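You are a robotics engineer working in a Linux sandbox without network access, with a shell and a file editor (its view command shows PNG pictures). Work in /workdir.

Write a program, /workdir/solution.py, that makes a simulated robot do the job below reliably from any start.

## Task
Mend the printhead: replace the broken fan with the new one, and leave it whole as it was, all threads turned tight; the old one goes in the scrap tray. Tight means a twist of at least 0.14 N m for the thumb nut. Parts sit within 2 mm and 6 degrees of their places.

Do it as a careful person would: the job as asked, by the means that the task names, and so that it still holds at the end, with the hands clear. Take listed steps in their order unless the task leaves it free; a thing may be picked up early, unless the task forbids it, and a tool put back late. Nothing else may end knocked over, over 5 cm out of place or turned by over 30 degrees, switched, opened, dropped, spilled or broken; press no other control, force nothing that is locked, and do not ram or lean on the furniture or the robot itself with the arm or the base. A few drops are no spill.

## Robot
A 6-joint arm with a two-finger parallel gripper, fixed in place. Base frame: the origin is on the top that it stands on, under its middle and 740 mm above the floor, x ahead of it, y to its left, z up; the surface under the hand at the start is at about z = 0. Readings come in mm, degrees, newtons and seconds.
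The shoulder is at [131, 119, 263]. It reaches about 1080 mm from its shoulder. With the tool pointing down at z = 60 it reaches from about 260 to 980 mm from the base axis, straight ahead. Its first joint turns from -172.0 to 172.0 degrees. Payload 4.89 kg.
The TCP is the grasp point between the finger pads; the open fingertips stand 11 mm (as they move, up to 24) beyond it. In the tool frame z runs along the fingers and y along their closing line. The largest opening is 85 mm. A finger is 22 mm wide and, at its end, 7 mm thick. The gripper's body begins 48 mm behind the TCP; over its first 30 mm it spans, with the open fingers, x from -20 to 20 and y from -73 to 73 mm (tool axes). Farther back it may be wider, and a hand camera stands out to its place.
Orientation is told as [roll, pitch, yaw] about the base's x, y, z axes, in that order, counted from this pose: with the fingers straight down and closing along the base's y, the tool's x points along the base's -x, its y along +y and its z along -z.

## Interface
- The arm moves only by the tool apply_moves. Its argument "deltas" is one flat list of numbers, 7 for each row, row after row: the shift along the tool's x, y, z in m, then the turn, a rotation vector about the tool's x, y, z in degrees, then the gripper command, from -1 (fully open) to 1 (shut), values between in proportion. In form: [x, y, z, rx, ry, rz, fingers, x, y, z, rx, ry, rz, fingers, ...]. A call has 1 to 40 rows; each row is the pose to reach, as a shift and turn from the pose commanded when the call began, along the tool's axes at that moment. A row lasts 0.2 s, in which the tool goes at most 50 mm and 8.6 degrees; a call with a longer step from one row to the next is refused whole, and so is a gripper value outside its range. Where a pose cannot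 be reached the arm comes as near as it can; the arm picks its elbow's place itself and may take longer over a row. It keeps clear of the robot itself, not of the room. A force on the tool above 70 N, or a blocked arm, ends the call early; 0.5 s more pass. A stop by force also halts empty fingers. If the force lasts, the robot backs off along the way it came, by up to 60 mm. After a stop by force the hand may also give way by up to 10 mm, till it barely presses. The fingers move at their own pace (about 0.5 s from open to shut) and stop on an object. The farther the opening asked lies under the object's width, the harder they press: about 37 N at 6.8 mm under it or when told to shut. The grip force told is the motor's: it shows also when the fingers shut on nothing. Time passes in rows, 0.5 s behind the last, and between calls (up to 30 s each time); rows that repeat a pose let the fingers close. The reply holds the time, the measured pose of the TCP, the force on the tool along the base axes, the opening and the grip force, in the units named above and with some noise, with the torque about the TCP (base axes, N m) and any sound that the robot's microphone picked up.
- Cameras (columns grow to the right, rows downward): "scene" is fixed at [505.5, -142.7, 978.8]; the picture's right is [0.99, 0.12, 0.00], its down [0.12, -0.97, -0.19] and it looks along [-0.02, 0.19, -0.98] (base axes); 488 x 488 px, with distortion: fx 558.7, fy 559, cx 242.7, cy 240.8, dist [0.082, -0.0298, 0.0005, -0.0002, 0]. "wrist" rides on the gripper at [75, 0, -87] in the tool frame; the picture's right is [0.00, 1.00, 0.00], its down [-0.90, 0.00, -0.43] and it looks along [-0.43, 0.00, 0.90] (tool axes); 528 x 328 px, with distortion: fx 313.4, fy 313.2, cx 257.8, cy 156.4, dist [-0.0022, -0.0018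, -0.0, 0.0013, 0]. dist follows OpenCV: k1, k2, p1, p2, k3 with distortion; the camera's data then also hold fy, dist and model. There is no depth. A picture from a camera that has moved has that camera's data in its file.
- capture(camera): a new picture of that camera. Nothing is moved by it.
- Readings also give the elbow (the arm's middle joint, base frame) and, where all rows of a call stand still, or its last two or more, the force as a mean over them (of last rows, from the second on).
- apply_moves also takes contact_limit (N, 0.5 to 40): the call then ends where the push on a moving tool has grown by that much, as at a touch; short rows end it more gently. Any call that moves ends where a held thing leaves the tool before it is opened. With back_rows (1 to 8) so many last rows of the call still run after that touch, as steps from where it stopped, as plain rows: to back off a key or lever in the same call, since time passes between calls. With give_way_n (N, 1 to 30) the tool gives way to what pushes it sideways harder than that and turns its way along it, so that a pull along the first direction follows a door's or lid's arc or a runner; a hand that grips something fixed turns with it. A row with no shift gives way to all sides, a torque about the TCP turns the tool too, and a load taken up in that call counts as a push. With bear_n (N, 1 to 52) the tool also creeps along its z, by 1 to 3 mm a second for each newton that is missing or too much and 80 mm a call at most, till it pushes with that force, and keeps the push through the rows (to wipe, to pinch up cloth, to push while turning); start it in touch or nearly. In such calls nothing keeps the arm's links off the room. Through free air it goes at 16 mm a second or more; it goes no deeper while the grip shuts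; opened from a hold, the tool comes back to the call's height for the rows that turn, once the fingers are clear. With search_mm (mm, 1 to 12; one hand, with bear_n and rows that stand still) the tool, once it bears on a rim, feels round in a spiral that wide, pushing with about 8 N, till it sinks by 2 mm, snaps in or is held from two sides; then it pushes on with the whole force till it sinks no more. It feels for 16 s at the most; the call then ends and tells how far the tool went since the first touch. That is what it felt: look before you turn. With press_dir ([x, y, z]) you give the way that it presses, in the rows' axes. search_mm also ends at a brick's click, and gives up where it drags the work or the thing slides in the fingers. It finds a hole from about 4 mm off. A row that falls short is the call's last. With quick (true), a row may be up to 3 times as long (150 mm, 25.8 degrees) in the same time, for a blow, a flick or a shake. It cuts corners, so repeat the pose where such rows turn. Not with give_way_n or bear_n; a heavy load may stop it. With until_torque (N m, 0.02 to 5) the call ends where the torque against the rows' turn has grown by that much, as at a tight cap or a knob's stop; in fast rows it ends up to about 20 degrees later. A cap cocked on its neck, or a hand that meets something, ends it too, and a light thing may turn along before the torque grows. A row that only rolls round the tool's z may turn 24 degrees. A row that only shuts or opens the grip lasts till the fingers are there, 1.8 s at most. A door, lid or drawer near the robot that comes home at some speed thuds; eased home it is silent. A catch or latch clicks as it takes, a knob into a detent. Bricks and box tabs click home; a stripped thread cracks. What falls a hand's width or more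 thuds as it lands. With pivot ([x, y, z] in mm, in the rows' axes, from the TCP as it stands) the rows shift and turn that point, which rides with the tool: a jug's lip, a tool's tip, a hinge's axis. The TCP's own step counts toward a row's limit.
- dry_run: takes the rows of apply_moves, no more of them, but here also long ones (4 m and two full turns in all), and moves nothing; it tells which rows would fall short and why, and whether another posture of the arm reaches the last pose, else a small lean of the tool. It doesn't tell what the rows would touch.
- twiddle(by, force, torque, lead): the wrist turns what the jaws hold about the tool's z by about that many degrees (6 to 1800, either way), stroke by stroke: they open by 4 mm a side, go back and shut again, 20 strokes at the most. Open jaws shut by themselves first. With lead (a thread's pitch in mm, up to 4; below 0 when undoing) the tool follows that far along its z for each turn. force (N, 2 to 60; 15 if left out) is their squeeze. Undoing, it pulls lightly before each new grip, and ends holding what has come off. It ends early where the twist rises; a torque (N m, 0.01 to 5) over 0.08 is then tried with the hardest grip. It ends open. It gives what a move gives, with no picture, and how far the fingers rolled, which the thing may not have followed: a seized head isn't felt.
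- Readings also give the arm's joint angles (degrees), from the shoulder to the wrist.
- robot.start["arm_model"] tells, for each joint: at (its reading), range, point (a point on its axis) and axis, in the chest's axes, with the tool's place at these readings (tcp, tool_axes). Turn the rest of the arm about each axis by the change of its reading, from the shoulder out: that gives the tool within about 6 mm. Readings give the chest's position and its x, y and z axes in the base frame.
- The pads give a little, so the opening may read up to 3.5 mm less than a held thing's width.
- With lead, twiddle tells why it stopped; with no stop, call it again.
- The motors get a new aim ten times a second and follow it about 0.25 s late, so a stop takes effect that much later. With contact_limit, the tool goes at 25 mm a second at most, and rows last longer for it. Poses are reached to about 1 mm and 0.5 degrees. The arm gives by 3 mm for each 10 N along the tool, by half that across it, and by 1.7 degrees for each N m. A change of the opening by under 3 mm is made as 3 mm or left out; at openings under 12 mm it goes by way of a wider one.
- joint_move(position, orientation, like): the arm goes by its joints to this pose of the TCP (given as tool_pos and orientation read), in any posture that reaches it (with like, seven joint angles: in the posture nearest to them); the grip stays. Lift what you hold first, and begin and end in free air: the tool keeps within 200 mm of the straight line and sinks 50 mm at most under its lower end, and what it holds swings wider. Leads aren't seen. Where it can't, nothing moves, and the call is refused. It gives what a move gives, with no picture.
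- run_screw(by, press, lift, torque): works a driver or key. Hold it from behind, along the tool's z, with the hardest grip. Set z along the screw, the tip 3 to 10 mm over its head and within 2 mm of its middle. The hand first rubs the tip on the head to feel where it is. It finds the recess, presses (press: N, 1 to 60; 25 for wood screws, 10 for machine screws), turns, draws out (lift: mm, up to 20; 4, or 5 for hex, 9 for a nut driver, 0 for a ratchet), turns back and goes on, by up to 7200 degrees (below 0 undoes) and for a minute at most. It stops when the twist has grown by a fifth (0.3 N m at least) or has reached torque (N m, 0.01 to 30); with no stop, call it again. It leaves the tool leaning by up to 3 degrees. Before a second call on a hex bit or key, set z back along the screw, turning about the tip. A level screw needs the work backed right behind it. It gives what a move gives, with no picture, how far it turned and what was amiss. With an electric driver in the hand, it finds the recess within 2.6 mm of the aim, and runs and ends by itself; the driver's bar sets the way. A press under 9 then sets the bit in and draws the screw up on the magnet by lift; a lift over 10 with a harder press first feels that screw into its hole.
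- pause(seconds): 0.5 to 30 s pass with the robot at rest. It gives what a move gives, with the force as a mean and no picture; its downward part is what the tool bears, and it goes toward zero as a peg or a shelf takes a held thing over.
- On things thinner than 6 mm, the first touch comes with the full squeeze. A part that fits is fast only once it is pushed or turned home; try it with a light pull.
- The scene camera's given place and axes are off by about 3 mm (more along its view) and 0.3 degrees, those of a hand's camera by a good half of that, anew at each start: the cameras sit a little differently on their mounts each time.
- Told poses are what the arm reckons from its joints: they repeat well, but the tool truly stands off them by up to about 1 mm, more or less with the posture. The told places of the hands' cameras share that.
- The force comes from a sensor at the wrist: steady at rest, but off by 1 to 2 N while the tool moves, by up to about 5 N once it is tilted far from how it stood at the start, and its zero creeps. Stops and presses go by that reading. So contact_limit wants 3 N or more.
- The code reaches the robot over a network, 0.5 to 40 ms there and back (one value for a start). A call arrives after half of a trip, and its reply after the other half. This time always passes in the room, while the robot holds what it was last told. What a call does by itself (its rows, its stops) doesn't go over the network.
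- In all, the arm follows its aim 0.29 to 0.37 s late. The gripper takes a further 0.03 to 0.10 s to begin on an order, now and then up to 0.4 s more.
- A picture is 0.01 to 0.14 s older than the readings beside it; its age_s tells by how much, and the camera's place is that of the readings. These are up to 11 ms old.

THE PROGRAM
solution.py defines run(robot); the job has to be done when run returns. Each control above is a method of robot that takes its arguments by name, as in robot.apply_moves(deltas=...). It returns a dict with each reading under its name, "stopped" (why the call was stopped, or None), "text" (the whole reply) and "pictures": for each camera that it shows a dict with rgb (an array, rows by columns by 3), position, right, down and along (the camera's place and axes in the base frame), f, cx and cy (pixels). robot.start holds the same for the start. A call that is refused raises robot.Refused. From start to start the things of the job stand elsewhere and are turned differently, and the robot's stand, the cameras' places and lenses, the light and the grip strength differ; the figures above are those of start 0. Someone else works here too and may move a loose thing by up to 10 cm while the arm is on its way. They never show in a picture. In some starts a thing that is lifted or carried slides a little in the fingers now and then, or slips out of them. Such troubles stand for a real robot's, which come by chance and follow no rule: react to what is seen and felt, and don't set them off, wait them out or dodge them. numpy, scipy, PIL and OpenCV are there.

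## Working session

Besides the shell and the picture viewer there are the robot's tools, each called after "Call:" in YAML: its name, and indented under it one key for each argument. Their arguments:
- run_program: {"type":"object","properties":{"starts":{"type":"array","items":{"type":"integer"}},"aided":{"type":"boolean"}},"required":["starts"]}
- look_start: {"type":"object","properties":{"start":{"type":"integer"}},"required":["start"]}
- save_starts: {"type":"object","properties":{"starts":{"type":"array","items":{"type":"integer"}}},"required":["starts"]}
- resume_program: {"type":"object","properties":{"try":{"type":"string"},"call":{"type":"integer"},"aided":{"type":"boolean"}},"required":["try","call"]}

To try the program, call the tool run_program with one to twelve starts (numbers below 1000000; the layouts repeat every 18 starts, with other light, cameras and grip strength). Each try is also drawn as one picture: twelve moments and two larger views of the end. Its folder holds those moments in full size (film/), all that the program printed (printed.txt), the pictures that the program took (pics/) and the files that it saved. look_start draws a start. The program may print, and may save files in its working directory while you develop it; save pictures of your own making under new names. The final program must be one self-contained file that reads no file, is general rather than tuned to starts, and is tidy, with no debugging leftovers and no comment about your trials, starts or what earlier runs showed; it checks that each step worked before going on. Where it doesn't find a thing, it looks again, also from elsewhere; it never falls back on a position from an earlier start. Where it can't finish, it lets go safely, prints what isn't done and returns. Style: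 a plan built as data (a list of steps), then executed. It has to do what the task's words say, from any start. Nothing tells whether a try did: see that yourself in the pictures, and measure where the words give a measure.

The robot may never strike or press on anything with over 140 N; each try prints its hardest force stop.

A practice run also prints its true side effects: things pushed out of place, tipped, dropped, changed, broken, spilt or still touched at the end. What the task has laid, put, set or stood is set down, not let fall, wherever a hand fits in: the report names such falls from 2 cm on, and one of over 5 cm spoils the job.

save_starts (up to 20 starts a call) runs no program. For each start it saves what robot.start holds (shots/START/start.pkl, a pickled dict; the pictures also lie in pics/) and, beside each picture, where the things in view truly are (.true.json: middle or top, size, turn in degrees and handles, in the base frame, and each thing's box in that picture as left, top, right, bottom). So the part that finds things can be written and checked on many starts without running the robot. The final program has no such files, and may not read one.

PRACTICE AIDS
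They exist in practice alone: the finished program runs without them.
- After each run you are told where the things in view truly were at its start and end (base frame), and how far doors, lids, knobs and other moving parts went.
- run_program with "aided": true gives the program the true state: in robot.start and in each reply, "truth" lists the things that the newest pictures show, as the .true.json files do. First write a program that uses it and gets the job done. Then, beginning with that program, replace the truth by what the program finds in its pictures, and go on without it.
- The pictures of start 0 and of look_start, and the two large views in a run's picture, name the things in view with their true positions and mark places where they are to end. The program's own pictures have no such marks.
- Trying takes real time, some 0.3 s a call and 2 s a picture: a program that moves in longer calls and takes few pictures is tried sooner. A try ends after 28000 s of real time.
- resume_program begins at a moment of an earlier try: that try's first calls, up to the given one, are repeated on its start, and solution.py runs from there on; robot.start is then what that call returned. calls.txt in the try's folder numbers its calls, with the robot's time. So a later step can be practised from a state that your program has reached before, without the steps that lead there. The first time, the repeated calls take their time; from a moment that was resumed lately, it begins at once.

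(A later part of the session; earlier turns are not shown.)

```bash
cd /workdir; ls runs | tail -5; cat runs/013_start3/trace.txt | cut -c1-220; echo; cat runs/013_start7/trace.txt | cut -c1-220; wc -l dev/*.py
```

```text
010_start0
011_start0
012_start0
013_start3
013_start7
1 capture scene pic 1
2 apply [18] t4.3 [176.1, 796.9, 339.4] [0.1, 0.0, -62.9] F[-0.1, -0.3, -0.1] Tz0.01 w85.1 f0.0 j7 135.0  
3 capture wrist pic 2
4 apply [17] t8.4 [175.7, 797.0, 340.5] [0.1, 0.1, 27.0] F[0.0, -0.3, -0.4] Tz0.0 w85.1 f0.1 j7 45.2  
5 capture wrist pic 3
6 apply [17] t12.5 [175.6, 797.0, 340.2] [0.1, -0.1, 117.1] F[0.0, 0.2, -0.2] Tz0.0 w85.1 f0.1 j7 -44.9  
7 capture wrist pic 4
8 apply [17] t16.6 [176.0, 797.2, 340.0] [0.1, 0.1, -152.8] F[-0.2, -0.4, -0.4] Tz0.0 w85.1 f0.0 j7 -135.0  
9 capture wrist pic 5
== done: find the printhead
10 apply [2] t18.2 [176.1, 797.3, 340.0] [0.1, 0.1, -152.8] F[-0.2, -0.2, -0.5] Tz0.01 w29.9 f0.1 j7 -135.0  
   # spot [ 70.95 819.66  23.8 ] 1.79
12 apply [15] t21.9 [71.2, 819.3, 38.2] [0.1, 0.1, -152.8] F[0.0, 0.1, 0.6] Tz0.01 w29.9 f0.1 j7 -127.3  
13 apply [22, 4] t25.5 [71.5, 819.1, 23.4] [0.1, 0.0, -152.8] F[0.3, -0.7, 1.1] Tz0.03 w29.9 f0.1 j7 -127.3  stopped in row 15: the force on the tool changed by as much as was asked; t
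14 apply [1] t26.3 [71.4, 818.9, 33.3] [0.1, 0.1, -152.8] F[0.1, -0.3, -0.6] Tz-0.01 w29.9 f0.1 j7 -127.3  
== done: feel the bench's height
15 apply [2] t27.8 [71.4, 819.1, 33.3] [0.1, 0.1, -152.8] F[-0.1, 0.0, -0.3] Tz0.01 w85.1 f0.1 j7 -127.3  
16 apply [13] t31.0 [181.3, 789.3, 134.3] [0.0, 0.0, -153.3] F[0.0, -0.1, 0.3] Tz0.0 w85.1 f0.0 j7 -135.1  
17 capture wrist pic 6
18 apply [17] t35.1 [180.8, 789.9, 134.6] [-0.1, 0.1, 116.9] F[0.1, -0.3, 0.0] Tz0.01 w85.1 f0.0 j7 -45.2  
19 capture wrist pic 7
20 apply [17] t39.2 [180.8, 789.8, 134.8] [0.0, 0.1, 26.5] F[0.0, -0.4, 0.0] Tz0.01 w85.1 f0.1 j7 45.1  
21 capture wrist pic 8
22 apply [17] t43.3 [180.8, 789.8, 134.4] [0.0, 0.0, -63.4] F[0.0, 0.0, 0.3] Tz0.01 w85.1 f0.0 j7 135.1  
23 capture wrist pic 9
   # calibrate [ 0.73 -0.77  0.53 -0.1   0.04 -0.04] [180.44 790.19  -0.41  -0.01  -0.05 -89.96] 0.87
== done: measure the printhead
24 apply [13] t46.8 [105.2, 589.2, 199.7] [-0.2, 0.1, -47.7] F[0.6, 0.1, 0.0] Tz-0.01 w85.1 f0.0 j7 120.1  
25 capture wrist pic 10
26 apply [21] t51.7 [105.7, 589.1, 200.5] [0.1, -0.2, 72.2] F[0.1, 0.0, 0.2] Tz0.01 w85.1 f0.0 j7 0.2  
27 capture wrist pic 11
28 apply [21] t56.6 [105.1, 589.1, 200.1] [0.1, 0.2, -167.2] F[0.2, 0.0, -0.4] Tz-0.02 w85.1 f0.1 j7 -120.2  
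29 capture wrist pic 12
   # identify tray [108.24 580.9   14.33] yaw 17.8 tilt 0.1 merit 0.81 TRUE [([108.0, 581.0, 15.0], 18.0, 0)]
== done: find the scrap tray
30 apply [13] t60.6 [226.6, 789.4, 134.2] [-0.1, 0.1, -171.5] F[0.3, -0.2, -0.3] Tz0.01 w85.1 f0.1 j7 -120.0  
31 capture wrist pic 13
32 apply [21] t65.5 [227.2, 790.5, 134.2] [0.1, 0.0, 68.6] F[-0.1, 0.0, -0.1] Tz0.01 w85.1 f0.1 j7 -0.1  
33 capture wrist pic 14
34 apply [21] t70.4 [227.0, 790.6, 134.0] [0.0, -0.2, -51.5] F[0.0, -0.4, -0.2] Tz-0.01 w85.1 f0.1 j7 120.0  
35 capture wrist pic 15
   # identify new fan [222.77 787.37  27.93] yaw 5.7 tilt 99.3 merit 0.27 TRUE [([303.0, 674.0, 8.0], -111.0, 0)]
36 apply [12] t74.8 [167.9, 600.4, 135.7] [-0.2, -0.1, -53.0] F[-0.1, 0.3, 0.2] Tz0.01 w85.1 f0.0 j7 120.1  
37 capture wrist pic 16
38 apply [21] t79.7 [168.3, 600.5, 134.1] [0.2, 0.0, 66.9] F[-0.1, -0.1, -0.4] Tz0.02 w85.1 f0.1 j7 0.1  
39 capture wrist pic 17
40 apply [21] t84.5 [168.4, 601.0, 134.6] [-0.1, 0.1, -172.9] F[0.2, -0.4, 0.1] Tz0.0 w85.1 f0.1 j7 -120.0  
41 capture wrist pic 18
   # identify new fan [167.57 600.66  31.08] yaw 95.9 tilt 102.1 merit 0.11 TRUE [([303.0, 674.0, 8.0], -111.0, 0)]
42 apply [11] t88.7 [304.0, 672.2, 134.5] [0.0, 0.2, 179.2] F[-0.4, -0.3, 0.2] Tz0.01 w85.1 f0.0 j7 -119.9  
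43 capture wrist pic 19
44 apply [21] t93.6 [303.5, 672.7, 134.8] [0.0, 0.0, 59.4] F[-0.4, -0.1, -0.2] Tz0.0 w85.1 f0.1 j7 -0.1  
45 capture wrist pic 20
46 apply [21] t98.5 [303.4, 672.8, 134.6] [-0.1, -0.2, -60.8] F[-0.1, -0.1, -0.3] Tz0.0 w85.1 f0.1 j7 120.2  
47 capture wrist pic 21
   # identify new fan [303.42 674.32   6.94] yaw -21.3 tilt 0.0 merit 0.82 TRUE [([303.0, 674.0, 8.0], -111.0, 0)]
== done: find the new fan
wall 42

1 capture scene pic 1
2 apply [17] t4.2 [492.0, -236.7, 340.1] [0.2, 0.1, 90.5] F[0.1, 0.0, 0.0] Tz-0.01 w85.2 f0.0 j7 -134.9  
3 capture wrist pic 2
4 apply [17] t8.5 [491.8, -237.0, 340.0] [0.0, -0.1, 0.4] F[-0.4, -0.4, 0.6] Tz0.0 w85.2 f0.1 j7 -45.0  
5 capture wrist pic 3
6 apply [17] t12.7 [491.9, -236.9, 339.8] [0.1, 0.1, -89.5] F[-0.5, 0.1, -0.2] Tz-0.01 w85.2 f0.1 j7 44.8  
7 capture wrist pic 4
8 apply [17] t16.9 [491.9, -237.0, 339.6] [0.0, 0.1, -179.6] F[-0.3, -0.1, -0.1] Tz0.0 w85.2 f0.0 j7 135.0  
9 capture wrist pic 5
== done: find the printhead
10 apply [2] t18.6 [491.9, -237.0, 339.6] [0.1, 0.1, -179.6] F[-0.2, 0.1, 0.1] Tz0.01 w30.0 f0.0 j7 135.0  
   # spot [ 408.68 -302.06   23.8 ] 1.78
12 apply [15] t22.4 [408.4, -301.2, 38.3] [-0.2, -0.1, -179.5] F[-0.2, -0.5, 0.3] Tz0.01 w30.0 f0.1 j7 121.8  
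13 apply [22, 4] t26.0 [407.9, -301.3, 23.2] [-0.1, 0.0, -179.5] F[0.1, -0.4, 1.0] Tz-0.01 w30.0 f0.0 j7 121.7  stopped in row 15: the force on the tool changed by as much as was asked; t
14 apply [1] t26.9 [408.0, -301.3, 32.9] [-0.1, 0.0, -179.6] F[-0.5, -0.4, 0.1] Tz-0.02 w30.0 f0.1 j7 121.7  
== done: feel the bench's height
15 apply [2] t28.4 [408.0, -301.3, 32.9] [-0.2, -0.1, -179.6] F[-0.3, -0.1, 0.1] Tz-0.01 w85.2 f0.0 j7 121.7  
16 apply [13] t31.8 [488.6, -232.1, 134.5] [-0.2, -0.1, -179.5] F[-0.2, -0.2, -0.2] Tz-0.01 w85.2 f0.0 j7 135.1  
17 capture wrist pic 6
18 apply [17] t36.0 [488.7, -232.3, 134.5] [0.3, -0.2, -89.5] F[-0.5, -0.2, 0.5] Tz0.01 w85.2 f0.1 j7 45.0  
19 capture wrist pic 7
20 apply [17] t40.2 [488.7, -232.0, 134.3] [-0.4, 0.1, 0.6] F[0.3, -0.4, 0.0] Tz-0.02 w85.2 f0.0 j7 -44.9  
21 capture wrist pic 8
22 apply [17] t44.4 [488.8, -231.8, 134.0] [0.0, -0.1, 90.9] F[0.3, 0.3, 0.1] Tz-0.01 w85.2 f0.1 j7 -135.2  
23 capture wrist pic 9
   # calibrate [ 0.81 -1.27 -5.47 -0.31  0.   -0.07] [ 488.12 -232.23   -0.6     0.01   -0.08  -44.88] 0.90
== done: measure the printhead
24 apply [14] t48.3 [663.4, -405.9, 199.0] [0.0, -0.2, 75.7] F[-0.6, 0.4, -0.1] Tz0.0 w85.2 f0.2 j7 -120.3  
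25 capture wrist pic 10
26 apply [21] t53.3 [663.6, -404.6, 199.3] [-0.1, -0.1, -44.7] F[-0.2, -0.4, -0.2] Tz-0.03 w85.2 f0.1 j7 0.2  
27 capture wrist pic 11
28 apply [20] t58.1 [663.3, -404.9, 199.5] [-0.2, 0.0, -164.5] F[-0.2, 0.6, -0.3] Tz-0.03 w85.2 f0.1 j7 119.9  
29 capture wrist pic 12
   # identify tray [ 675.59 -412.51   14.09] yaw -44.8 tilt 0.1 merit 0.89 TRUE [([675.0, -414.0, 15.0], -45.0, 0)]
== done: find the scrap tray
30 apply [10] t61.6 [553.1, -310.1, 134.7] [0.3, -0.1, -165.5] F[0.3, -0.3, -0.7] Tz0.0 w85.2 f0.0 j7 120.1  
31 capture wrist pic 13
32 apply [21] t66.7 [552.4, -310.0, 134.1] [0.2, 0.1, -45.5] F[0.7, -0.5, -0.1] Tz0.0 w85.2 f0.1 j7 -0.1  
33 capture wrist pic 14
34 apply [21] t71.7 [553.3, -309.6, 134.7] [0.3, 0.1, 74.7] F[-0.5, 0.6, -0.2] Tz0.0 w85.2 f0.1 j7 -120.1  
35 capture wrist pic 15
   # identify new fan [ 546.51 -331.98    6.62] yaw 45.1 tilt 0.0 merit 0.90 TRUE [([546.0, -333.0, 8.0], 45.0, 0)]
== done: find the new fan
wall 29
  162 dev/arm.py
   31 dev/base0.py
   45 dev/base1.py
  190 dev/bench.py
   12 dev/build.py
    9 dev/crop.py
   35 dev/e1.py
   50 dev/e2.py
   27 dev/exp.py
  260 dev/find.py
  159 dev/geo.py
   58 dev/grasp.py
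  534 dev/job.py
   18 dev/mont.py
   16 dev/rect.py
  130 dev/shapes.py
   33 dev/t1.py
   24 dev/t2.py
   26 dev/t3.py
   52 dev/wrap.py
 1871 total
```

```bash
cd /workdir; cat dev/geo.py dev/shapes.py dev/find.py
```

```text
import functools
import math
from collections import namedtuple

import cv2
import numpy as np
from scipy import ndimage
from scipy.spatial import ConvexHull
from scipy.spatial.transform import Rotation


# ---------------------------------------------------------------- geometry (mm, degrees)

def wrap(angle, period=360.0):
    return (angle + period / 2) % period - period / 2


def pose(xyz=(0, 0, 0), yaw=0.0, pitch=0.0, roll=0.0):
    """A 4x4 pose: rolled about x, pitched about y, turned about z, then shifted."""
    m = np.eye(4)
    m[:3, :3] = Rotation.from_euler("xyz", [roll, pitch, yaw], degrees=True).as_matrix()
    m[:3, 3] = xyz
    return m


def nudge(vector):
    """The pose made of a shift and a rotation vector; also many at once."""
    vector = np.asarray(vector, float)
    flat = vector.reshape(-1, 6)
    m = np.tile(np.eye(4), (len(flat), 1, 1))
    m[:, :3, :3] = Rotation.from_rotvec(flat[:, 3:], degrees=True).as_matrix()
    m[:, :3, 3] = flat[:, :3]
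    return m.reshape(vector.shape[:-1] + (4, 4))


def nudged(m, vector, axes=np.eye(4)):
    """Pose m shifted, and turned about its own middle, along the axes of another pose."""
    pivot = axes.copy()
    pivot[:3, 3] = m[:3, 3]
    return pivot @ nudge(vector) @ inv(pivot) @ m


def as_vector(m):
    return np.r_[m[:3, 3], Rotation.from_matrix(m[:3, :3]).as_rotvec(degrees=True)]


def inv(m):
    return np.linalg.inv(m)


def apply(m, points):
    """Points carried by a pose, or by each of many."""
    shift = m[:3, 3] if m.ndim == 2 else m[:, None, :3, 3]
    return np.asarray(points, float) @ np.swapaxes(m[..., :3, :3], -1, -2) + shift


def unit(vectors):
    return vectors / (np.linalg.norm(vectors, axis=-1, keepdims=True) + 1e-9)


def yaw_of(m):
    return math.degrees(math.atan2(m[1, 0] - m[0, 1], m[0, 0] + m[1, 1]))


def tilt_of(m):
    return math.degrees(math.acos(min(1.0, max(-1.0, m[2, 2]))))


def lifted(m, dz):
    return pose((0, 0, dz)) @ m


def apart(a, b):
    """Level distance between two poses."""
    return float(np.hypot(*(a[:2, 3] - b[:2, 3])))


def grid(*axes):
    return np.stack(np.meshgrid(*axes, indexing="ij"), -1).reshape(-1, len(axes))


def span(half, step):
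    n = int(round(half / step))
    return np.arange(-n, n + 1) * float(step)


def ring(radius, z=0.0, count=24, middle=(0, 0)):
    turn = np.linspace(0, 2 * np.pi, count, endpoint=False)
    return np.column_stack([middle[0] + radius * np.cos(turn), middle[1] + radius * np.sin(turn), np.full(count, z)])


def disc(radius):
    size = 2 * max(1, int(round(radius))) + 1
    return cv2.getStructuringElement(cv2.MORPH_ELLIPSE, (size, size))


def sample(image, uv):
    """Bilinear values of an image at pixel positions of any shape; 0 outside it."""
    flat = np.ascontiguousarray(uv, np.float32).reshape(-1, 2)
    count = len(flat)
    flat = np.vstack([flat, np.zeros((-count % 1024, 2), np.float32)]).reshape(-1, 1024, 2)
    values = cv2.remap(image, flat, None, cv2.INTER_LINEAR)
    return values.reshape((-1,) + image.shape[2:])[:count].reshape(uv.shape[:-1] + image.shape[2:])


# ---------------------------------------------------------------- pictures

class View:
    """A picture with its camera; `mount` corrects the camera's told pose."""

    def __init__(self, picture, mount=np.eye(4)):
        self.rgb = np.asarray(picture["rgb"], np.float32)
        self.smooth = cv2.GaussianBlur(self.rgb, (0, 0), 0.8)
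        self.told = np.eye(4)
        axes = np.column_stack([picture["right"], picture["down"], picture["along"]])
        self.told[:3, :3] = Rotation.from_matrix(axes).as_matrix()
        self.told[:3, 3] = picture["position"]
        self.frame = self.told @ mount
        self.focal = np.array([picture["f"], picture.get("fy", picture["f"])], float)
        self.centre = np.array([picture["cx"], picture["cy"]], float)
        self.dist = np.asarray(picture.get("dist", np.zeros(5)), float)

    @property
    def eye(self):
        return self.frame[:3, 3]

    def _distort(self, xy):
        k1, k2, p1, p2, k3 = self.dist
        x, y = xy[..., 0], xy[..., 1]
        r2 = np.minimum(x * x + y * y, 1.5)
        radial = 1 + r2 * (k1 + r2 * (k2 + r2 * k3))
        return np.stack([x * radial + 2 * p1 * x * y + p2 * (r2 + 2 * x * x),
                         y * radial + p1 * (r2 + 2 * y * y) + 2 * p2 * x * y], -1)

    def project(self, points, frame=None):
        frame = self.frame if frame is None else frame
        local = (np.asarray(points, float) - frame[:3, 3]) @ frame[:3, :3]
        xy = np.clip(local[..., :2] / np.maximum(local[..., 2:], 1.0), -5, 5)
        return self._distort(xy) * self.focal + self.centre

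    def ray(self, uv):
        seen = (np.asarray(uv, float) - self.centre) / self.focal
        xy = seen.copy()
        for _ in range(8):
            xy += seen - self._distort(xy)
        direction = np.concatenate([xy, np.ones(xy.shape[:-1] + (1,))], -1) @ self.frame[:3, :3].T
        return unit(direction)

    def on_level(self, uv, z):
        direction = self.ray(uv)
        return self.eye + direction * ((z - self.eye[2]) / np.minimum(direction[..., 2:], -1e-3))

    def inside(self, uv, margin=2):
        rows, cols = self.rgb.shape[:2]
        return ((uv[..., 0] > margin) & (uv[..., 0] < cols - 1 - margin)
                & (uv[..., 1] > margin) & (uv[..., 1] < rows - 1 - margin))

    def mm_per_px(self, point):
        return float(np.linalg.norm(np.asarray(point) - self.eye) / self.focal[0])
from geo import *
#--
# ---------------------------------------------------------------- shapes
# A part's frame lies in its middle, z towards the face that is on top in the printhead.
# The head's frame lies on the bench under the stack, with x towards the duct's spout.

HOLES = [(20, 20), (-20, -20), (20, -20), (-20, 20)]
STUDS = HOLES[:2]
NUTS = {"nut 1": STUDS[0], "nut 2": STUDS[1]}
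STUD_TOP = 91.0
ROUND, SHARP, BORE, RIM, HUB, BAR = range(6)

# For each edge point: its direction, the normals of the two faces that meet there, the way out and its sort.
Edges = namedtuple("Edges", "points along left right out sort")


def pick(edges, keep):
    return Edges(*(column[keep] for column in edges))


def joined(many):
    return Edges(*map(np.concatenate, zip(*many)))


def carried(m, edges):
    return Edges(apply(m, edges.points), *(column @ m[:3, :3].T for column in edges[1:5]), edges.sort)


def hull_edges(hull, pitch):
    rows = []
    for face, (corners, neighbours) in enumerate(zip(hull.simplices, hull.neighbors)):
        for k, other in enumerate(neighbours):
            left, right = hull.equations[[face, other], :3]
            if other > face and left @ right < 0.9999:
                a, b = hull.points[np.delete(corners, k)]
                count = max(1, round(np.linalg.norm(b - a) / pitch))
                rows += [(a + (b - a) * (n + 0.5) / count, unit(b - a), left, right, unit(left + right),
                          SHARP if left @ right < 0.75 else ROUND) for n in range(count)]
    return Edges(*map(np.array, zip(*rows)))


def circle(radius, z, sort, middle=(0, 0), count=12):
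    """A round mark on a face."""
    out, face = ring(1, count=count), np.tile((0, 0, np.sign(z)), (count, 1))
    return Edges(ring(radius, z, count, middle), np.cross(face, out), face, face, out, np.full(count, sort))


def slab(half_x, half_y, half_z, rounding):
    corner = ring(rounding, count=12)[:4, :2] + (half_x - rounding, half_y - rounding)
    return np.array([(sx * x, sy * y, sz * half_z) for x, y in corner for sx, sy, sz in grid(*[(1, -1)] * 3)])


class Shape:
    """Convex lumps, given by their corners, with marks on their faces."""

    def __init__(self, lumps, marks, pitch=2.2):
        self.lumps, self.marks = lumps, joined(marks)
        self.corners = np.vstack(lumps)
        hulls = [ConvexHull(lump) for lump in lumps]
        self.planes = [hull.equations for hull in hulls]
        edges = joined([hull_edges(hull, pitch) for hull in hulls] + [self.marks])
        touching = sum((edges.points @ planes[:, :3].T + planes[:, 3]).max(1) < 0.1 for planes in self.planes)
        self.edges = pick(edges, touching < 2)

    def foot(self, m):
        return apply(m, self.corners)[..., 2].min(-1)

    def seen_from(self, eye):
        """The edges that an eye at this place of the shape's frame sees, and which of them bound the shape."""
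        sight = unit(eye - self.edges.points)
        seen, bounding = facing(self.edges, sight)
        for planes in self.planes:
            height = self.edges.points @ planes[:, :3].T + planes[:, 3]
            rate = sight @ planes[:, :3].T + 1e-9
            enter = np.where(rate < 0, -height / rate, 0).max(1)
            leave = np.where(rate > 0, -height / rate, np.inf).min(1)
            seen &= (height.max(1) < 0.1) | (leave < enter)
        return pick(self.edges, seen), bounding[seen]


def facing(edges, sight):
    left, right = (sight * edges.left).sum(-1), (sight * edges.right).sum(-1)
    bounding = ((left > 0) != (right > 0)) & (edges.sort <= SHARP)
    least = np.where(edges.sort == SHARP, 0.0, 0.35)
    return np.where(edges.sort == ROUND, bounding, np.maximum(left, right) > least), bounding


def plate_marks(half_z, opening):
    return [mark for z in (half_z, -half_z) for mark in
            [circle(2.5, z, BORE, hole) for hole in HOLES] + [circle(opening, z, RIM, count=48)]]


def guard_bars():
    x, y, side, face = grid(span(7.5, 2.5), (-10.87, -3.63, 3.63, 10.87), (1, -1), (1, -1)).T
    ahead, aside, up = (np.outer(factor, axis) for factor, axis in zip((1 + 0 * x, side, face), np.eye(3)))
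    return Edges(np.column_stack([x, y + 1.05 * side, 3 * face]), ahead, up, up, aside, np.full(len(x), BAR))


SPOUT = np.array([(x, side * y, z) for x, y, z in ((26.95, 16, 7), (34, 16, 7), (46, 14, -7), (26.95, 14, -7))
                  for side in (1, -1)])
NUT = Shape([np.vstack([ring(radius, z, 36) for z in ends]) for radius, ends in ((10.9, (7.5, -2.5)), (5, (-2.5, -7.5)))],
            [circle(2.4, z, BORE) for z in (7.5, -7.5)], pitch=1.6)
GUARD = Shape([slab(25, 25, 4.5, 3)], plate_marks(4.5, 16.5) + [guard_bars()])
DUCT = Shape([slab(27, 27, 7, 3), SPOUT], plate_marks(7, 16.5))
FAN = Shape([slab(25, 25, 7.5, 3.5)], plate_marks(7.5, 23) + [circle(8.7, 7.5, HUB, count=28)])
TRAY = Shape([grid((55, -55), (60, -60), (15, -15))], [circle(1, 15, HUB, count=1)], pitch=5)

# colour: its body's; label: that of the sticker on its top; area: the patch it makes in a picture (mm2);
# width: across the grip; period: the turn after which it is the same; seat: its middle's height in the head.
Kind = namedtuple("Kind", "shape colour label area width height period seat")
KINDS = {
    "nut": Kind(NUT, "brass", None, (150, 1300), 22, 15, 15, 91.5),
    "guard": Kind(GUARD, "white", None, (350, 5000), 50, 9, 180, 79.5),
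    "duct": Kind(DUCT, "teal", None, (600, 7000), 54, 14, 360, 68.0),
    "old fan": Kind(FAN, "tan", "red", (600, 5500), 50, 15, 90, 53.5),
    "new fan": Kind(FAN, "black", "green", (600, 6500), 50, 15, 90, 53.5),
    "tray": Kind(TRAY, "red", None, (4000, 26000), 110, 30, 180, 0.0),
}
FLIP = pose(roll=180)


def kind(name):
    return KINDS["nut" if name.startswith("nut") else name]


def head_top():
    """The guard and both nuts as one shape, in the head's frame."""
    parts = [(GUARD, pose((0, 0, kind("guard").seat)))] + [(NUT, pose((*stud, kind("nut").seat))) for stud in STUDS]
    return Shape([apply(m, lump) for shape, m in parts for lump in shape.lumps],
                 [carried(m, shape.marks) for shape, m in parts])
from shapes import *
#--
# ---------------------------------------------------------------- colours

class Look(View):
    """A picture with masks of its colours, judged against the bench, its commonest plain grey."""

    def __init__(self, picture, mount=np.eye(4), hidden=()):
        super().__init__(picture, mount)
        soft = cv2.GaussianBlur(self.rgb, (0, 0), 1.3) + 8
        level = np.log(soft)
        steep = np.sqrt(sum((cv2.Sobel(level, cv2.CV_32F, *axis, ksize=3) / 8) ** 2
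                            for axis in ((1, 0), (0, 1))).max(2))
        grey = soft.mean(2)
        dull = (steep < 0.02) & (np.ptp(soft, axis=2) < 0.38 * grey) & (grey > 65) & (grey < 205)
        bench = np.median(soft[dull] if dull.sum() > 500 else soft.reshape(-1, 3), axis=0)
        r, g, b = np.moveaxis((self.smooth + 8) / bench, 2, 0)
        light = (r + g + b) / 3
        tint = (np.maximum(np.maximum(r, g), b) - np.minimum(np.minimum(r, g), b)) / light
        self.clear = np.ones(grey.shape, np.uint8)
        for lump in hidden:
            cv2.fillConvexPoly(self.clear, cv2.convexHull(self.project(lump).astype(np.int32)), 0)
        masks = {
            "brass": (b < 0.68 * g) & (r > 1.05 * g) & (r < 1.9 * g),
            "teal": (g > 1.4 * r) & (b > 0.76 * g) & (b < 1.15 * g),
            "green": (g > 1.3 * r) & (b < 0.74 * g) & (g > 0.6),
            "red": (r > 1.9 * g) & (r > 1.9 * b),
            "white": (light > min(1.4, 235 / bench.mean())) & (tint < 0.35),
            "black": (light < 0.5) & (tint < 0.45),
            "tan": (r > 1.1 * b) & (r < 1.6 * b) & (r < 1.25 * g) & (g > b) & (light < 1.45),
            "bench": (light > 0.55) & (light < 1.4) & (tint < 0.16) & (steep < 0.035),
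        }
        self.masks = {colour: mask * self.clear for colour, mask in masks.items()}
        self.masks["paper"] = self._paper()

    def _paper(self):
        """Where large white sheets are, with all that is drawn on them."""
        white = cv2.morphologyEx(self.masks["white"], cv2.MORPH_CLOSE, disc(2))
        white = cv2.morphologyEx(white, cv2.MORPH_OPEN, disc(2))
        paper = np.zeros_like(white)
        for contour in cv2.findContours(white, cv2.RETR_EXTERNAL, cv2.CHAIN_APPROX_SIMPLE)[0]:
            hull = cv2.convexHull(contour)
            corners = self.on_level(hull[:, 0].astype(float), 100.0)[:, :2]
            if cv2.contourArea(corners.astype(np.float32)) > 6000:
                cv2.fillConvexPoly(paper, hull, 1)
        return paper

    def shows(self, uv, margin=2):
        return self.inside(uv, margin) & (sample(self.clear, uv) > 0)

    def share(self, colour, points):
        """Which part of these points of the base frame shows this colour."""
        uv = self.project(points)
        uv = uv[self.shows(uv)]
        return float(sample(self.masks[colour], uv).mean()) if len(uv) else 0.0

    def body(self, own):
        """Where things of this kind's colours are, with their holes filled."""
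        mask = self.masks[own.colour] | self.masks[own.label or own.colour]
        mask = cv2.morphologyEx(cv2.morphologyEx(mask, cv2.MORPH_CLOSE, disc(1)), cv2.MORPH_OPEN, disc(1))
        return ndimage.binary_fill_holes(mask).astype(np.uint8)

    def blobs(self, mask, z, least, most):
        """Middles, on level z, of the patches of a mask whose area (mm2) is in this range."""
        _, _, stats, middles = cv2.connectedComponentsWithStats(mask)
        found = []
        for pixels, uv in zip(stats[1:, cv2.CC_STAT_AREA], middles[1:]):
            if pixels < 8:
                continue
            here, right, below = self.on_level(uv + [(0, 0), (1, 0), (0, 1)], z)
            if least < pixels * abs(np.cross(right - here, below - here)[2]) < most:
                found.append(here)
        return found


def guess_heads(look):
    """Rough poses of what looks like the whole printhead, the likeliest first."""
    nuts = look.blobs(cv2.morphologyEx(look.masks["brass"], cv2.MORPH_CLOSE, disc(1)), 96, 120, 1300)
    top, around = grid(span(24, 4), span(24, 4), [84.0]), ring(95, 20, 60)
    ranked = []
    for a in nuts:
        for b in nuts:
            gap = np.linalg.norm(a - b)
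            if not 46 < gap < 68:
                continue
            head = pose((*(a + b)[:2] / 2, 0), math.degrees(math.atan2(*(a - b)[1::-1])) - 45)
            white = look.share("white", apply(head, top))
            paper = max(look.share(colour, apply(head, around)) for colour in ("paper", "white"))
            score = min(white, 0.4) + 0.6 * spout_share(look, head) - 2 * paper - abs(gap - 56.6) / 40
            if white > 0.15 and score > 0:
                ranked.append((score, head))
    return [head for _, head in sorted(ranked, key=lambda entry: -entry[0])]


def spout_share(look, head):
    return look.share("teal", apply(head, grid([30, 34, 38], span(12, 4), [71.0])))


# ---------------------------------------------------------------- fitting shapes to pictures

def in_picture(look, edges, m, frame):
    """Pixels of edges at pose m (or at many), and the outward unit normals there."""
    to_camera = inv(frame) @ m
    sight = edges.points - inv(to_camera)[..., None, :3, 3]
    across = np.cross(edges.along, sight)
    across *= np.sign((across * edges.out).sum(-1, keepdims=True))
    normals = unit(across @ np.swapaxes(to_camera[..., :2, :3], -1, -2))
    return look.project(apply(m, edges.points), frame), normals


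def find_edges(look, uv, normals, reach):
    """For each pixel the likeliest edge along its normal: how far off it lies, and a weight."""
    steps = span(reach + 1, 0.5)
    across = np.column_stack([normals[:, 1], -normals[:, 0]])
    line = uv[:, None] + steps[:, None] * normals[:, None]
    profile = sum(sample(look.smooth, line + k * across[:, None]) for k in (-0.8, 0, 0.8)) / 3
    slope = np.sqrt(((profile[:, 2:] - profile[:, :-2]) ** 2).mean(2))
    before, here, after = slope[:, :-2], slope[:, 1:-1], slope[:, 2:]
    steps = steps[2:-2]
    merit = np.where((here >= before) & (here > after), np.sqrt(here) * np.exp(-(steps / reach) ** 2), 0)
    best = (np.arange(len(uv)), merit.argmax(1))
    bend = np.minimum(before[best] - 2 * here[best] + after[best], -1e-6)
    offset = steps[best[1]] + np.clip(0.25 * (before[best] - after[best]) / bend, -0.5, 0.5)
    return offset, here[best] ** 2 / (here[best] ** 2 + 3.5 ** 2) * (merit[best] > 0)


def fit_edges(looks, shape, place, spread, reaches):
    """Least squares of a shape's edges against pictures.

    `place(x)` gives the shape's pose and a correction of the camera for the unknowns x, whose
    prior is zero with the given spread. Each sort of edge may also seem a little wider or
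    narrower, as blur and glare make it. Returns x and the share of edge points that fit.
    """
    count, sorts = len(spread), BAR + 1
    prior = np.r_[np.asarray(spread, float) ** -2, np.full(sorts, 0.15 ** -2)]
    x, share = np.zeros(count), 0.0
    for reach in reaches:
        m, mount = place(x)
        varied = [place(x + 0.01 * step) for step in np.eye(count)]
        rows, offsets, weights = [], [], []
        for look in looks:
            edges, bounding = shape.seen_from(apply(inv(m), look.eye))
            uv, normals = in_picture(look, edges, m, look.frame @ mount)
            moved = [look.project(apply(other, edges.points), look.frame @ shift) for other, shift in varied]
            slopes = np.column_stack([((p - uv) * normals).sum(1) / 0.01 for p in moved])
            offset, weight = find_edges(look, uv, normals, reach)
            shown = look.shows(uv, reach + 3)
            rows.append(np.hstack([slopes, np.eye(sorts)[np.where(bounding, ROUND, edges.sort)]])[shown])
            offsets.append(offset[shown])
            weights.append(weight[shown])
        matrix, offsets, weights = map(np.concatenate, (rows, offsets, weights))
        change = np.zeros(len(prior))
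        for scale in (reach, reach / 2, reach / 4, reach / 4):
            trust = weights / (1 + ((offsets - matrix @ change) / scale) ** 2) ** 2 / 0.5 ** 2
            pull = matrix.T @ (trust * offsets)
            pull[:count] -= prior[:count] * x
            change = np.linalg.solve(matrix.T @ (trust[:, None] * matrix) + np.diag(prior), pull)
        x = x + change[:count]
        fitting = np.minimum(1, 1.5 * weights) * (np.abs(offsets - matrix @ change) < 0.8)
        share = float(fitting.sum() / max(len(fitting), 50 * len(looks)))
    return x, share


def calibrate(looks, head):
    """The camera's true seat on its mount, and the head's pose, from looks all round the head."""
    x, share = fit_edges(looks, head_top(), lambda x: (head @ nudge(x[:6]), nudge(x[6:])),
                         (5, 5, 0.05, 0.1, 0.1, 5, 3, 3, 3, 0.3, 0.3, 0.3), (6, 5, 4, 3, 2, 2, 1.5, 1.5))
    return inv(looks[0].told) @ looks[0].frame @ nudge(x[6:]), head @ nudge(x[:6]), share


def colour_merit(looks, own, m):
    """How well (0 to 1) the colours agree with a thing at pose m: its body, and the side its label is on."""
    bodies, labels = [], []
    for look in looks:
        eye = apply(inv(m), look.eye)
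        edges, bounding = own.shape.seen_from(eye)
        bodies.append(look.share(own.colour, apply(m, (edges.points - 1.8 * edges.out)[bounding])))
        face = unit(eye)[2]
        if own.label and abs(face) > 0.3:
            label = look.share(own.label, apply(m, ring(4.5, math.copysign(own.height / 2, face))))
            labels.append(label if face > 0 else 1 - label)
    return min(1.0, 0.3 + 1.4 * np.mean(bodies)) * min(1.0, 0.4 + 0.8 * np.mean(labels or [1.0]))


def refine(looks, own, guess, spread, axes=np.eye(4)):
    """The pose near a guess at which a thing fits the pictures, and its merit (0 to 1)."""
    x, share = fit_edges(looks, own.shape, lambda x: (nudged(guess, x, axes), np.eye(4)), spread, (4, 3, 2, 2, 1.5))
    m = nudged(guess, x, axes)
    return m, share * colour_merit(looks, own, m)


class Rater:
    """Rates many poses of a thing at once, by blurred edges and by where its colour ends."""

    def __init__(self, looks, own, near, blur):
        self.looks, self.fields = looks, []
        self.edges = pick(own.shape.edges, slice(None, None, 3))
        for look in looks:
            pixels = max(0.7, blur / look.mm_per_px(near))
            soft = cv2.GaussianBlur(look.rgb, (0, 0), 1.0)
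            gx, gy = (cv2.Sobel(soft, cv2.CV_32F, *axis, ksize=3) / 8 for axis in ((1, 0), (0, 1)))
            strength = (gx * gx + gy * gy).mean(2, keepdims=True)
            lie = np.dstack([(gx * gx - gy * gy).mean(2), (2 * gx * gy).mean(2)]) / np.sqrt(strength * (strength + 100) + 1e-6)
            body = look.body(own).astype(np.float32)
            ends = np.dstack([cv2.Sobel(body, cv2.CV_32F, *axis, ksize=3) / -8 for axis in ((1, 0), (0, 1))])
            field = np.dstack([lie, 3 * ends]) * cv2.erode(look.clear, disc(1))[..., None]
            self.fields.append(pixels * cv2.GaussianBlur(field, (0, 0), pixels))

    def __call__(self, poses):
        if len(poses) > 1500:
            return np.concatenate([self(some) for some in np.array_split(poses, len(poses) // 1000 + 1)])
        total = 0
        for look, field in zip(self.looks, self.fields):
            seen, bounding = facing(self.edges, unit(apply(inv(poses), look.eye[None]) - self.edges.points))
            uv, normals = in_picture(look, self.edges, poses, look.frame)
            (a, b, c, d), (x, y) = np.moveaxis(sample(field, uv), 2, 0), np.moveaxis(normals, 2, 0)
            total += ((a * (x * x - y * y) + b * 2 * x * y) * seen).sum(1) / (seen.sum(1) + 5)
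            total += ((c * x + d * y) * bounding).sum(1) / (bounding.sum(1) + 5)
        return total


def best_fit(looks, own, seeds, spread, axes=np.eye(4), tries=3, blur=1.0):
    """The best fitting pose, and its merit, from many seeds that each may be off by the spread."""
    chance = np.random.default_rng(0)
    near = seeds[:, :3, 3].mean(0)
    rate = Rater(looks, own, near, blur)
    chosen = []
    for m in seeds[np.argsort(-rate(seeds))[:600]]:
        if len(chosen) < 3 * tries and all(np.abs(m[:3, 3] - other[:3, 3]).max() > 5 or m[:3, 2] @ other[:3, 2] < 0.9
                                           or abs(m[:3, 0] @ other[:3, 0]) < 0.9 for other in chosen):
            chosen.append(m)
    for scale in (0.7, 0.5, 0.35, 0.25, 0.15):
        if scale == 0.35 and blur > 1:
            rate = Rater(looks, own, near, 1.0)
        noise = np.vstack([np.zeros(6), chance.normal(size=(60, 6)) * spread * scale])
        swarms = np.array([nudged(m, noise, axes) for m in chosen])
        scores = rate(swarms.reshape(-1, 4, 4)).reshape(len(chosen), -1)
        chosen = swarms[np.arange(len(chosen)), scores.argmax(1)]
    best = chosen[np.argsort(-scores.max(1))[:tries]]
    return max((refine(looks, own, m, spread, axes) for m in best), key=lambda fit: fit[1])


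def fit_any_way(looks, own, near, level, ground):
    """The pose, and its merit, of a thing that lies in any attitude within about 45 mm of a point."""
    places = grid(near[0] + span(45, 3), near[1] + span(45, 3), level + np.arange(6.0, 112, 3))
    density = np.where(places[:, 2] > ground(places), 1.0, 0.3)
    for look in looks:
        sigma = 0.3 * own.width / look.mm_per_px(near)
        density = density * (0.1 + sample(cv2.GaussianBlur(look.body(own).astype(np.float32), (0, 0), sigma), look.project(places)))
    middle = places[density.argmax()]
    chance = np.random.default_rng(0)
    count = {15: 1500, 90: 4000}.get(own.period, 7000)
    seeds = nudge(np.column_stack([middle + chance.normal(size=(count, 3)) * own.width / 14,
                                   Rotation.random(count, 0).as_rotvec(degrees=True)]))
    flat = np.array([pose(yaw=yaw) @ side for yaw in range(0, own.period, 8) for side in (np.eye(4), FLIP)])
    seeds[:count // 4, :3, :3] = flat[chance.integers(len(flat), size=count // 4), :3, :3]
    seeds[:, 2, 3] += np.maximum(0, level - own.shape.foot(seeds))
    m, merit = best_fit(looks, own, seeds, (4, 4, 4, 10, 10, 10), tries=5, blur=own.width / 20)
    twins = [m @ pose(yaw=yaw) @ side for yaw in ((0, 90) if own.period == 180 else (0,)) for side in (np.eye(4), FLIP)]
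    return max((refine(looks, own, twin, (3, 3, 3, 5, 5, 5)) for twin in twins), key=lambda fit: fit[1])
```

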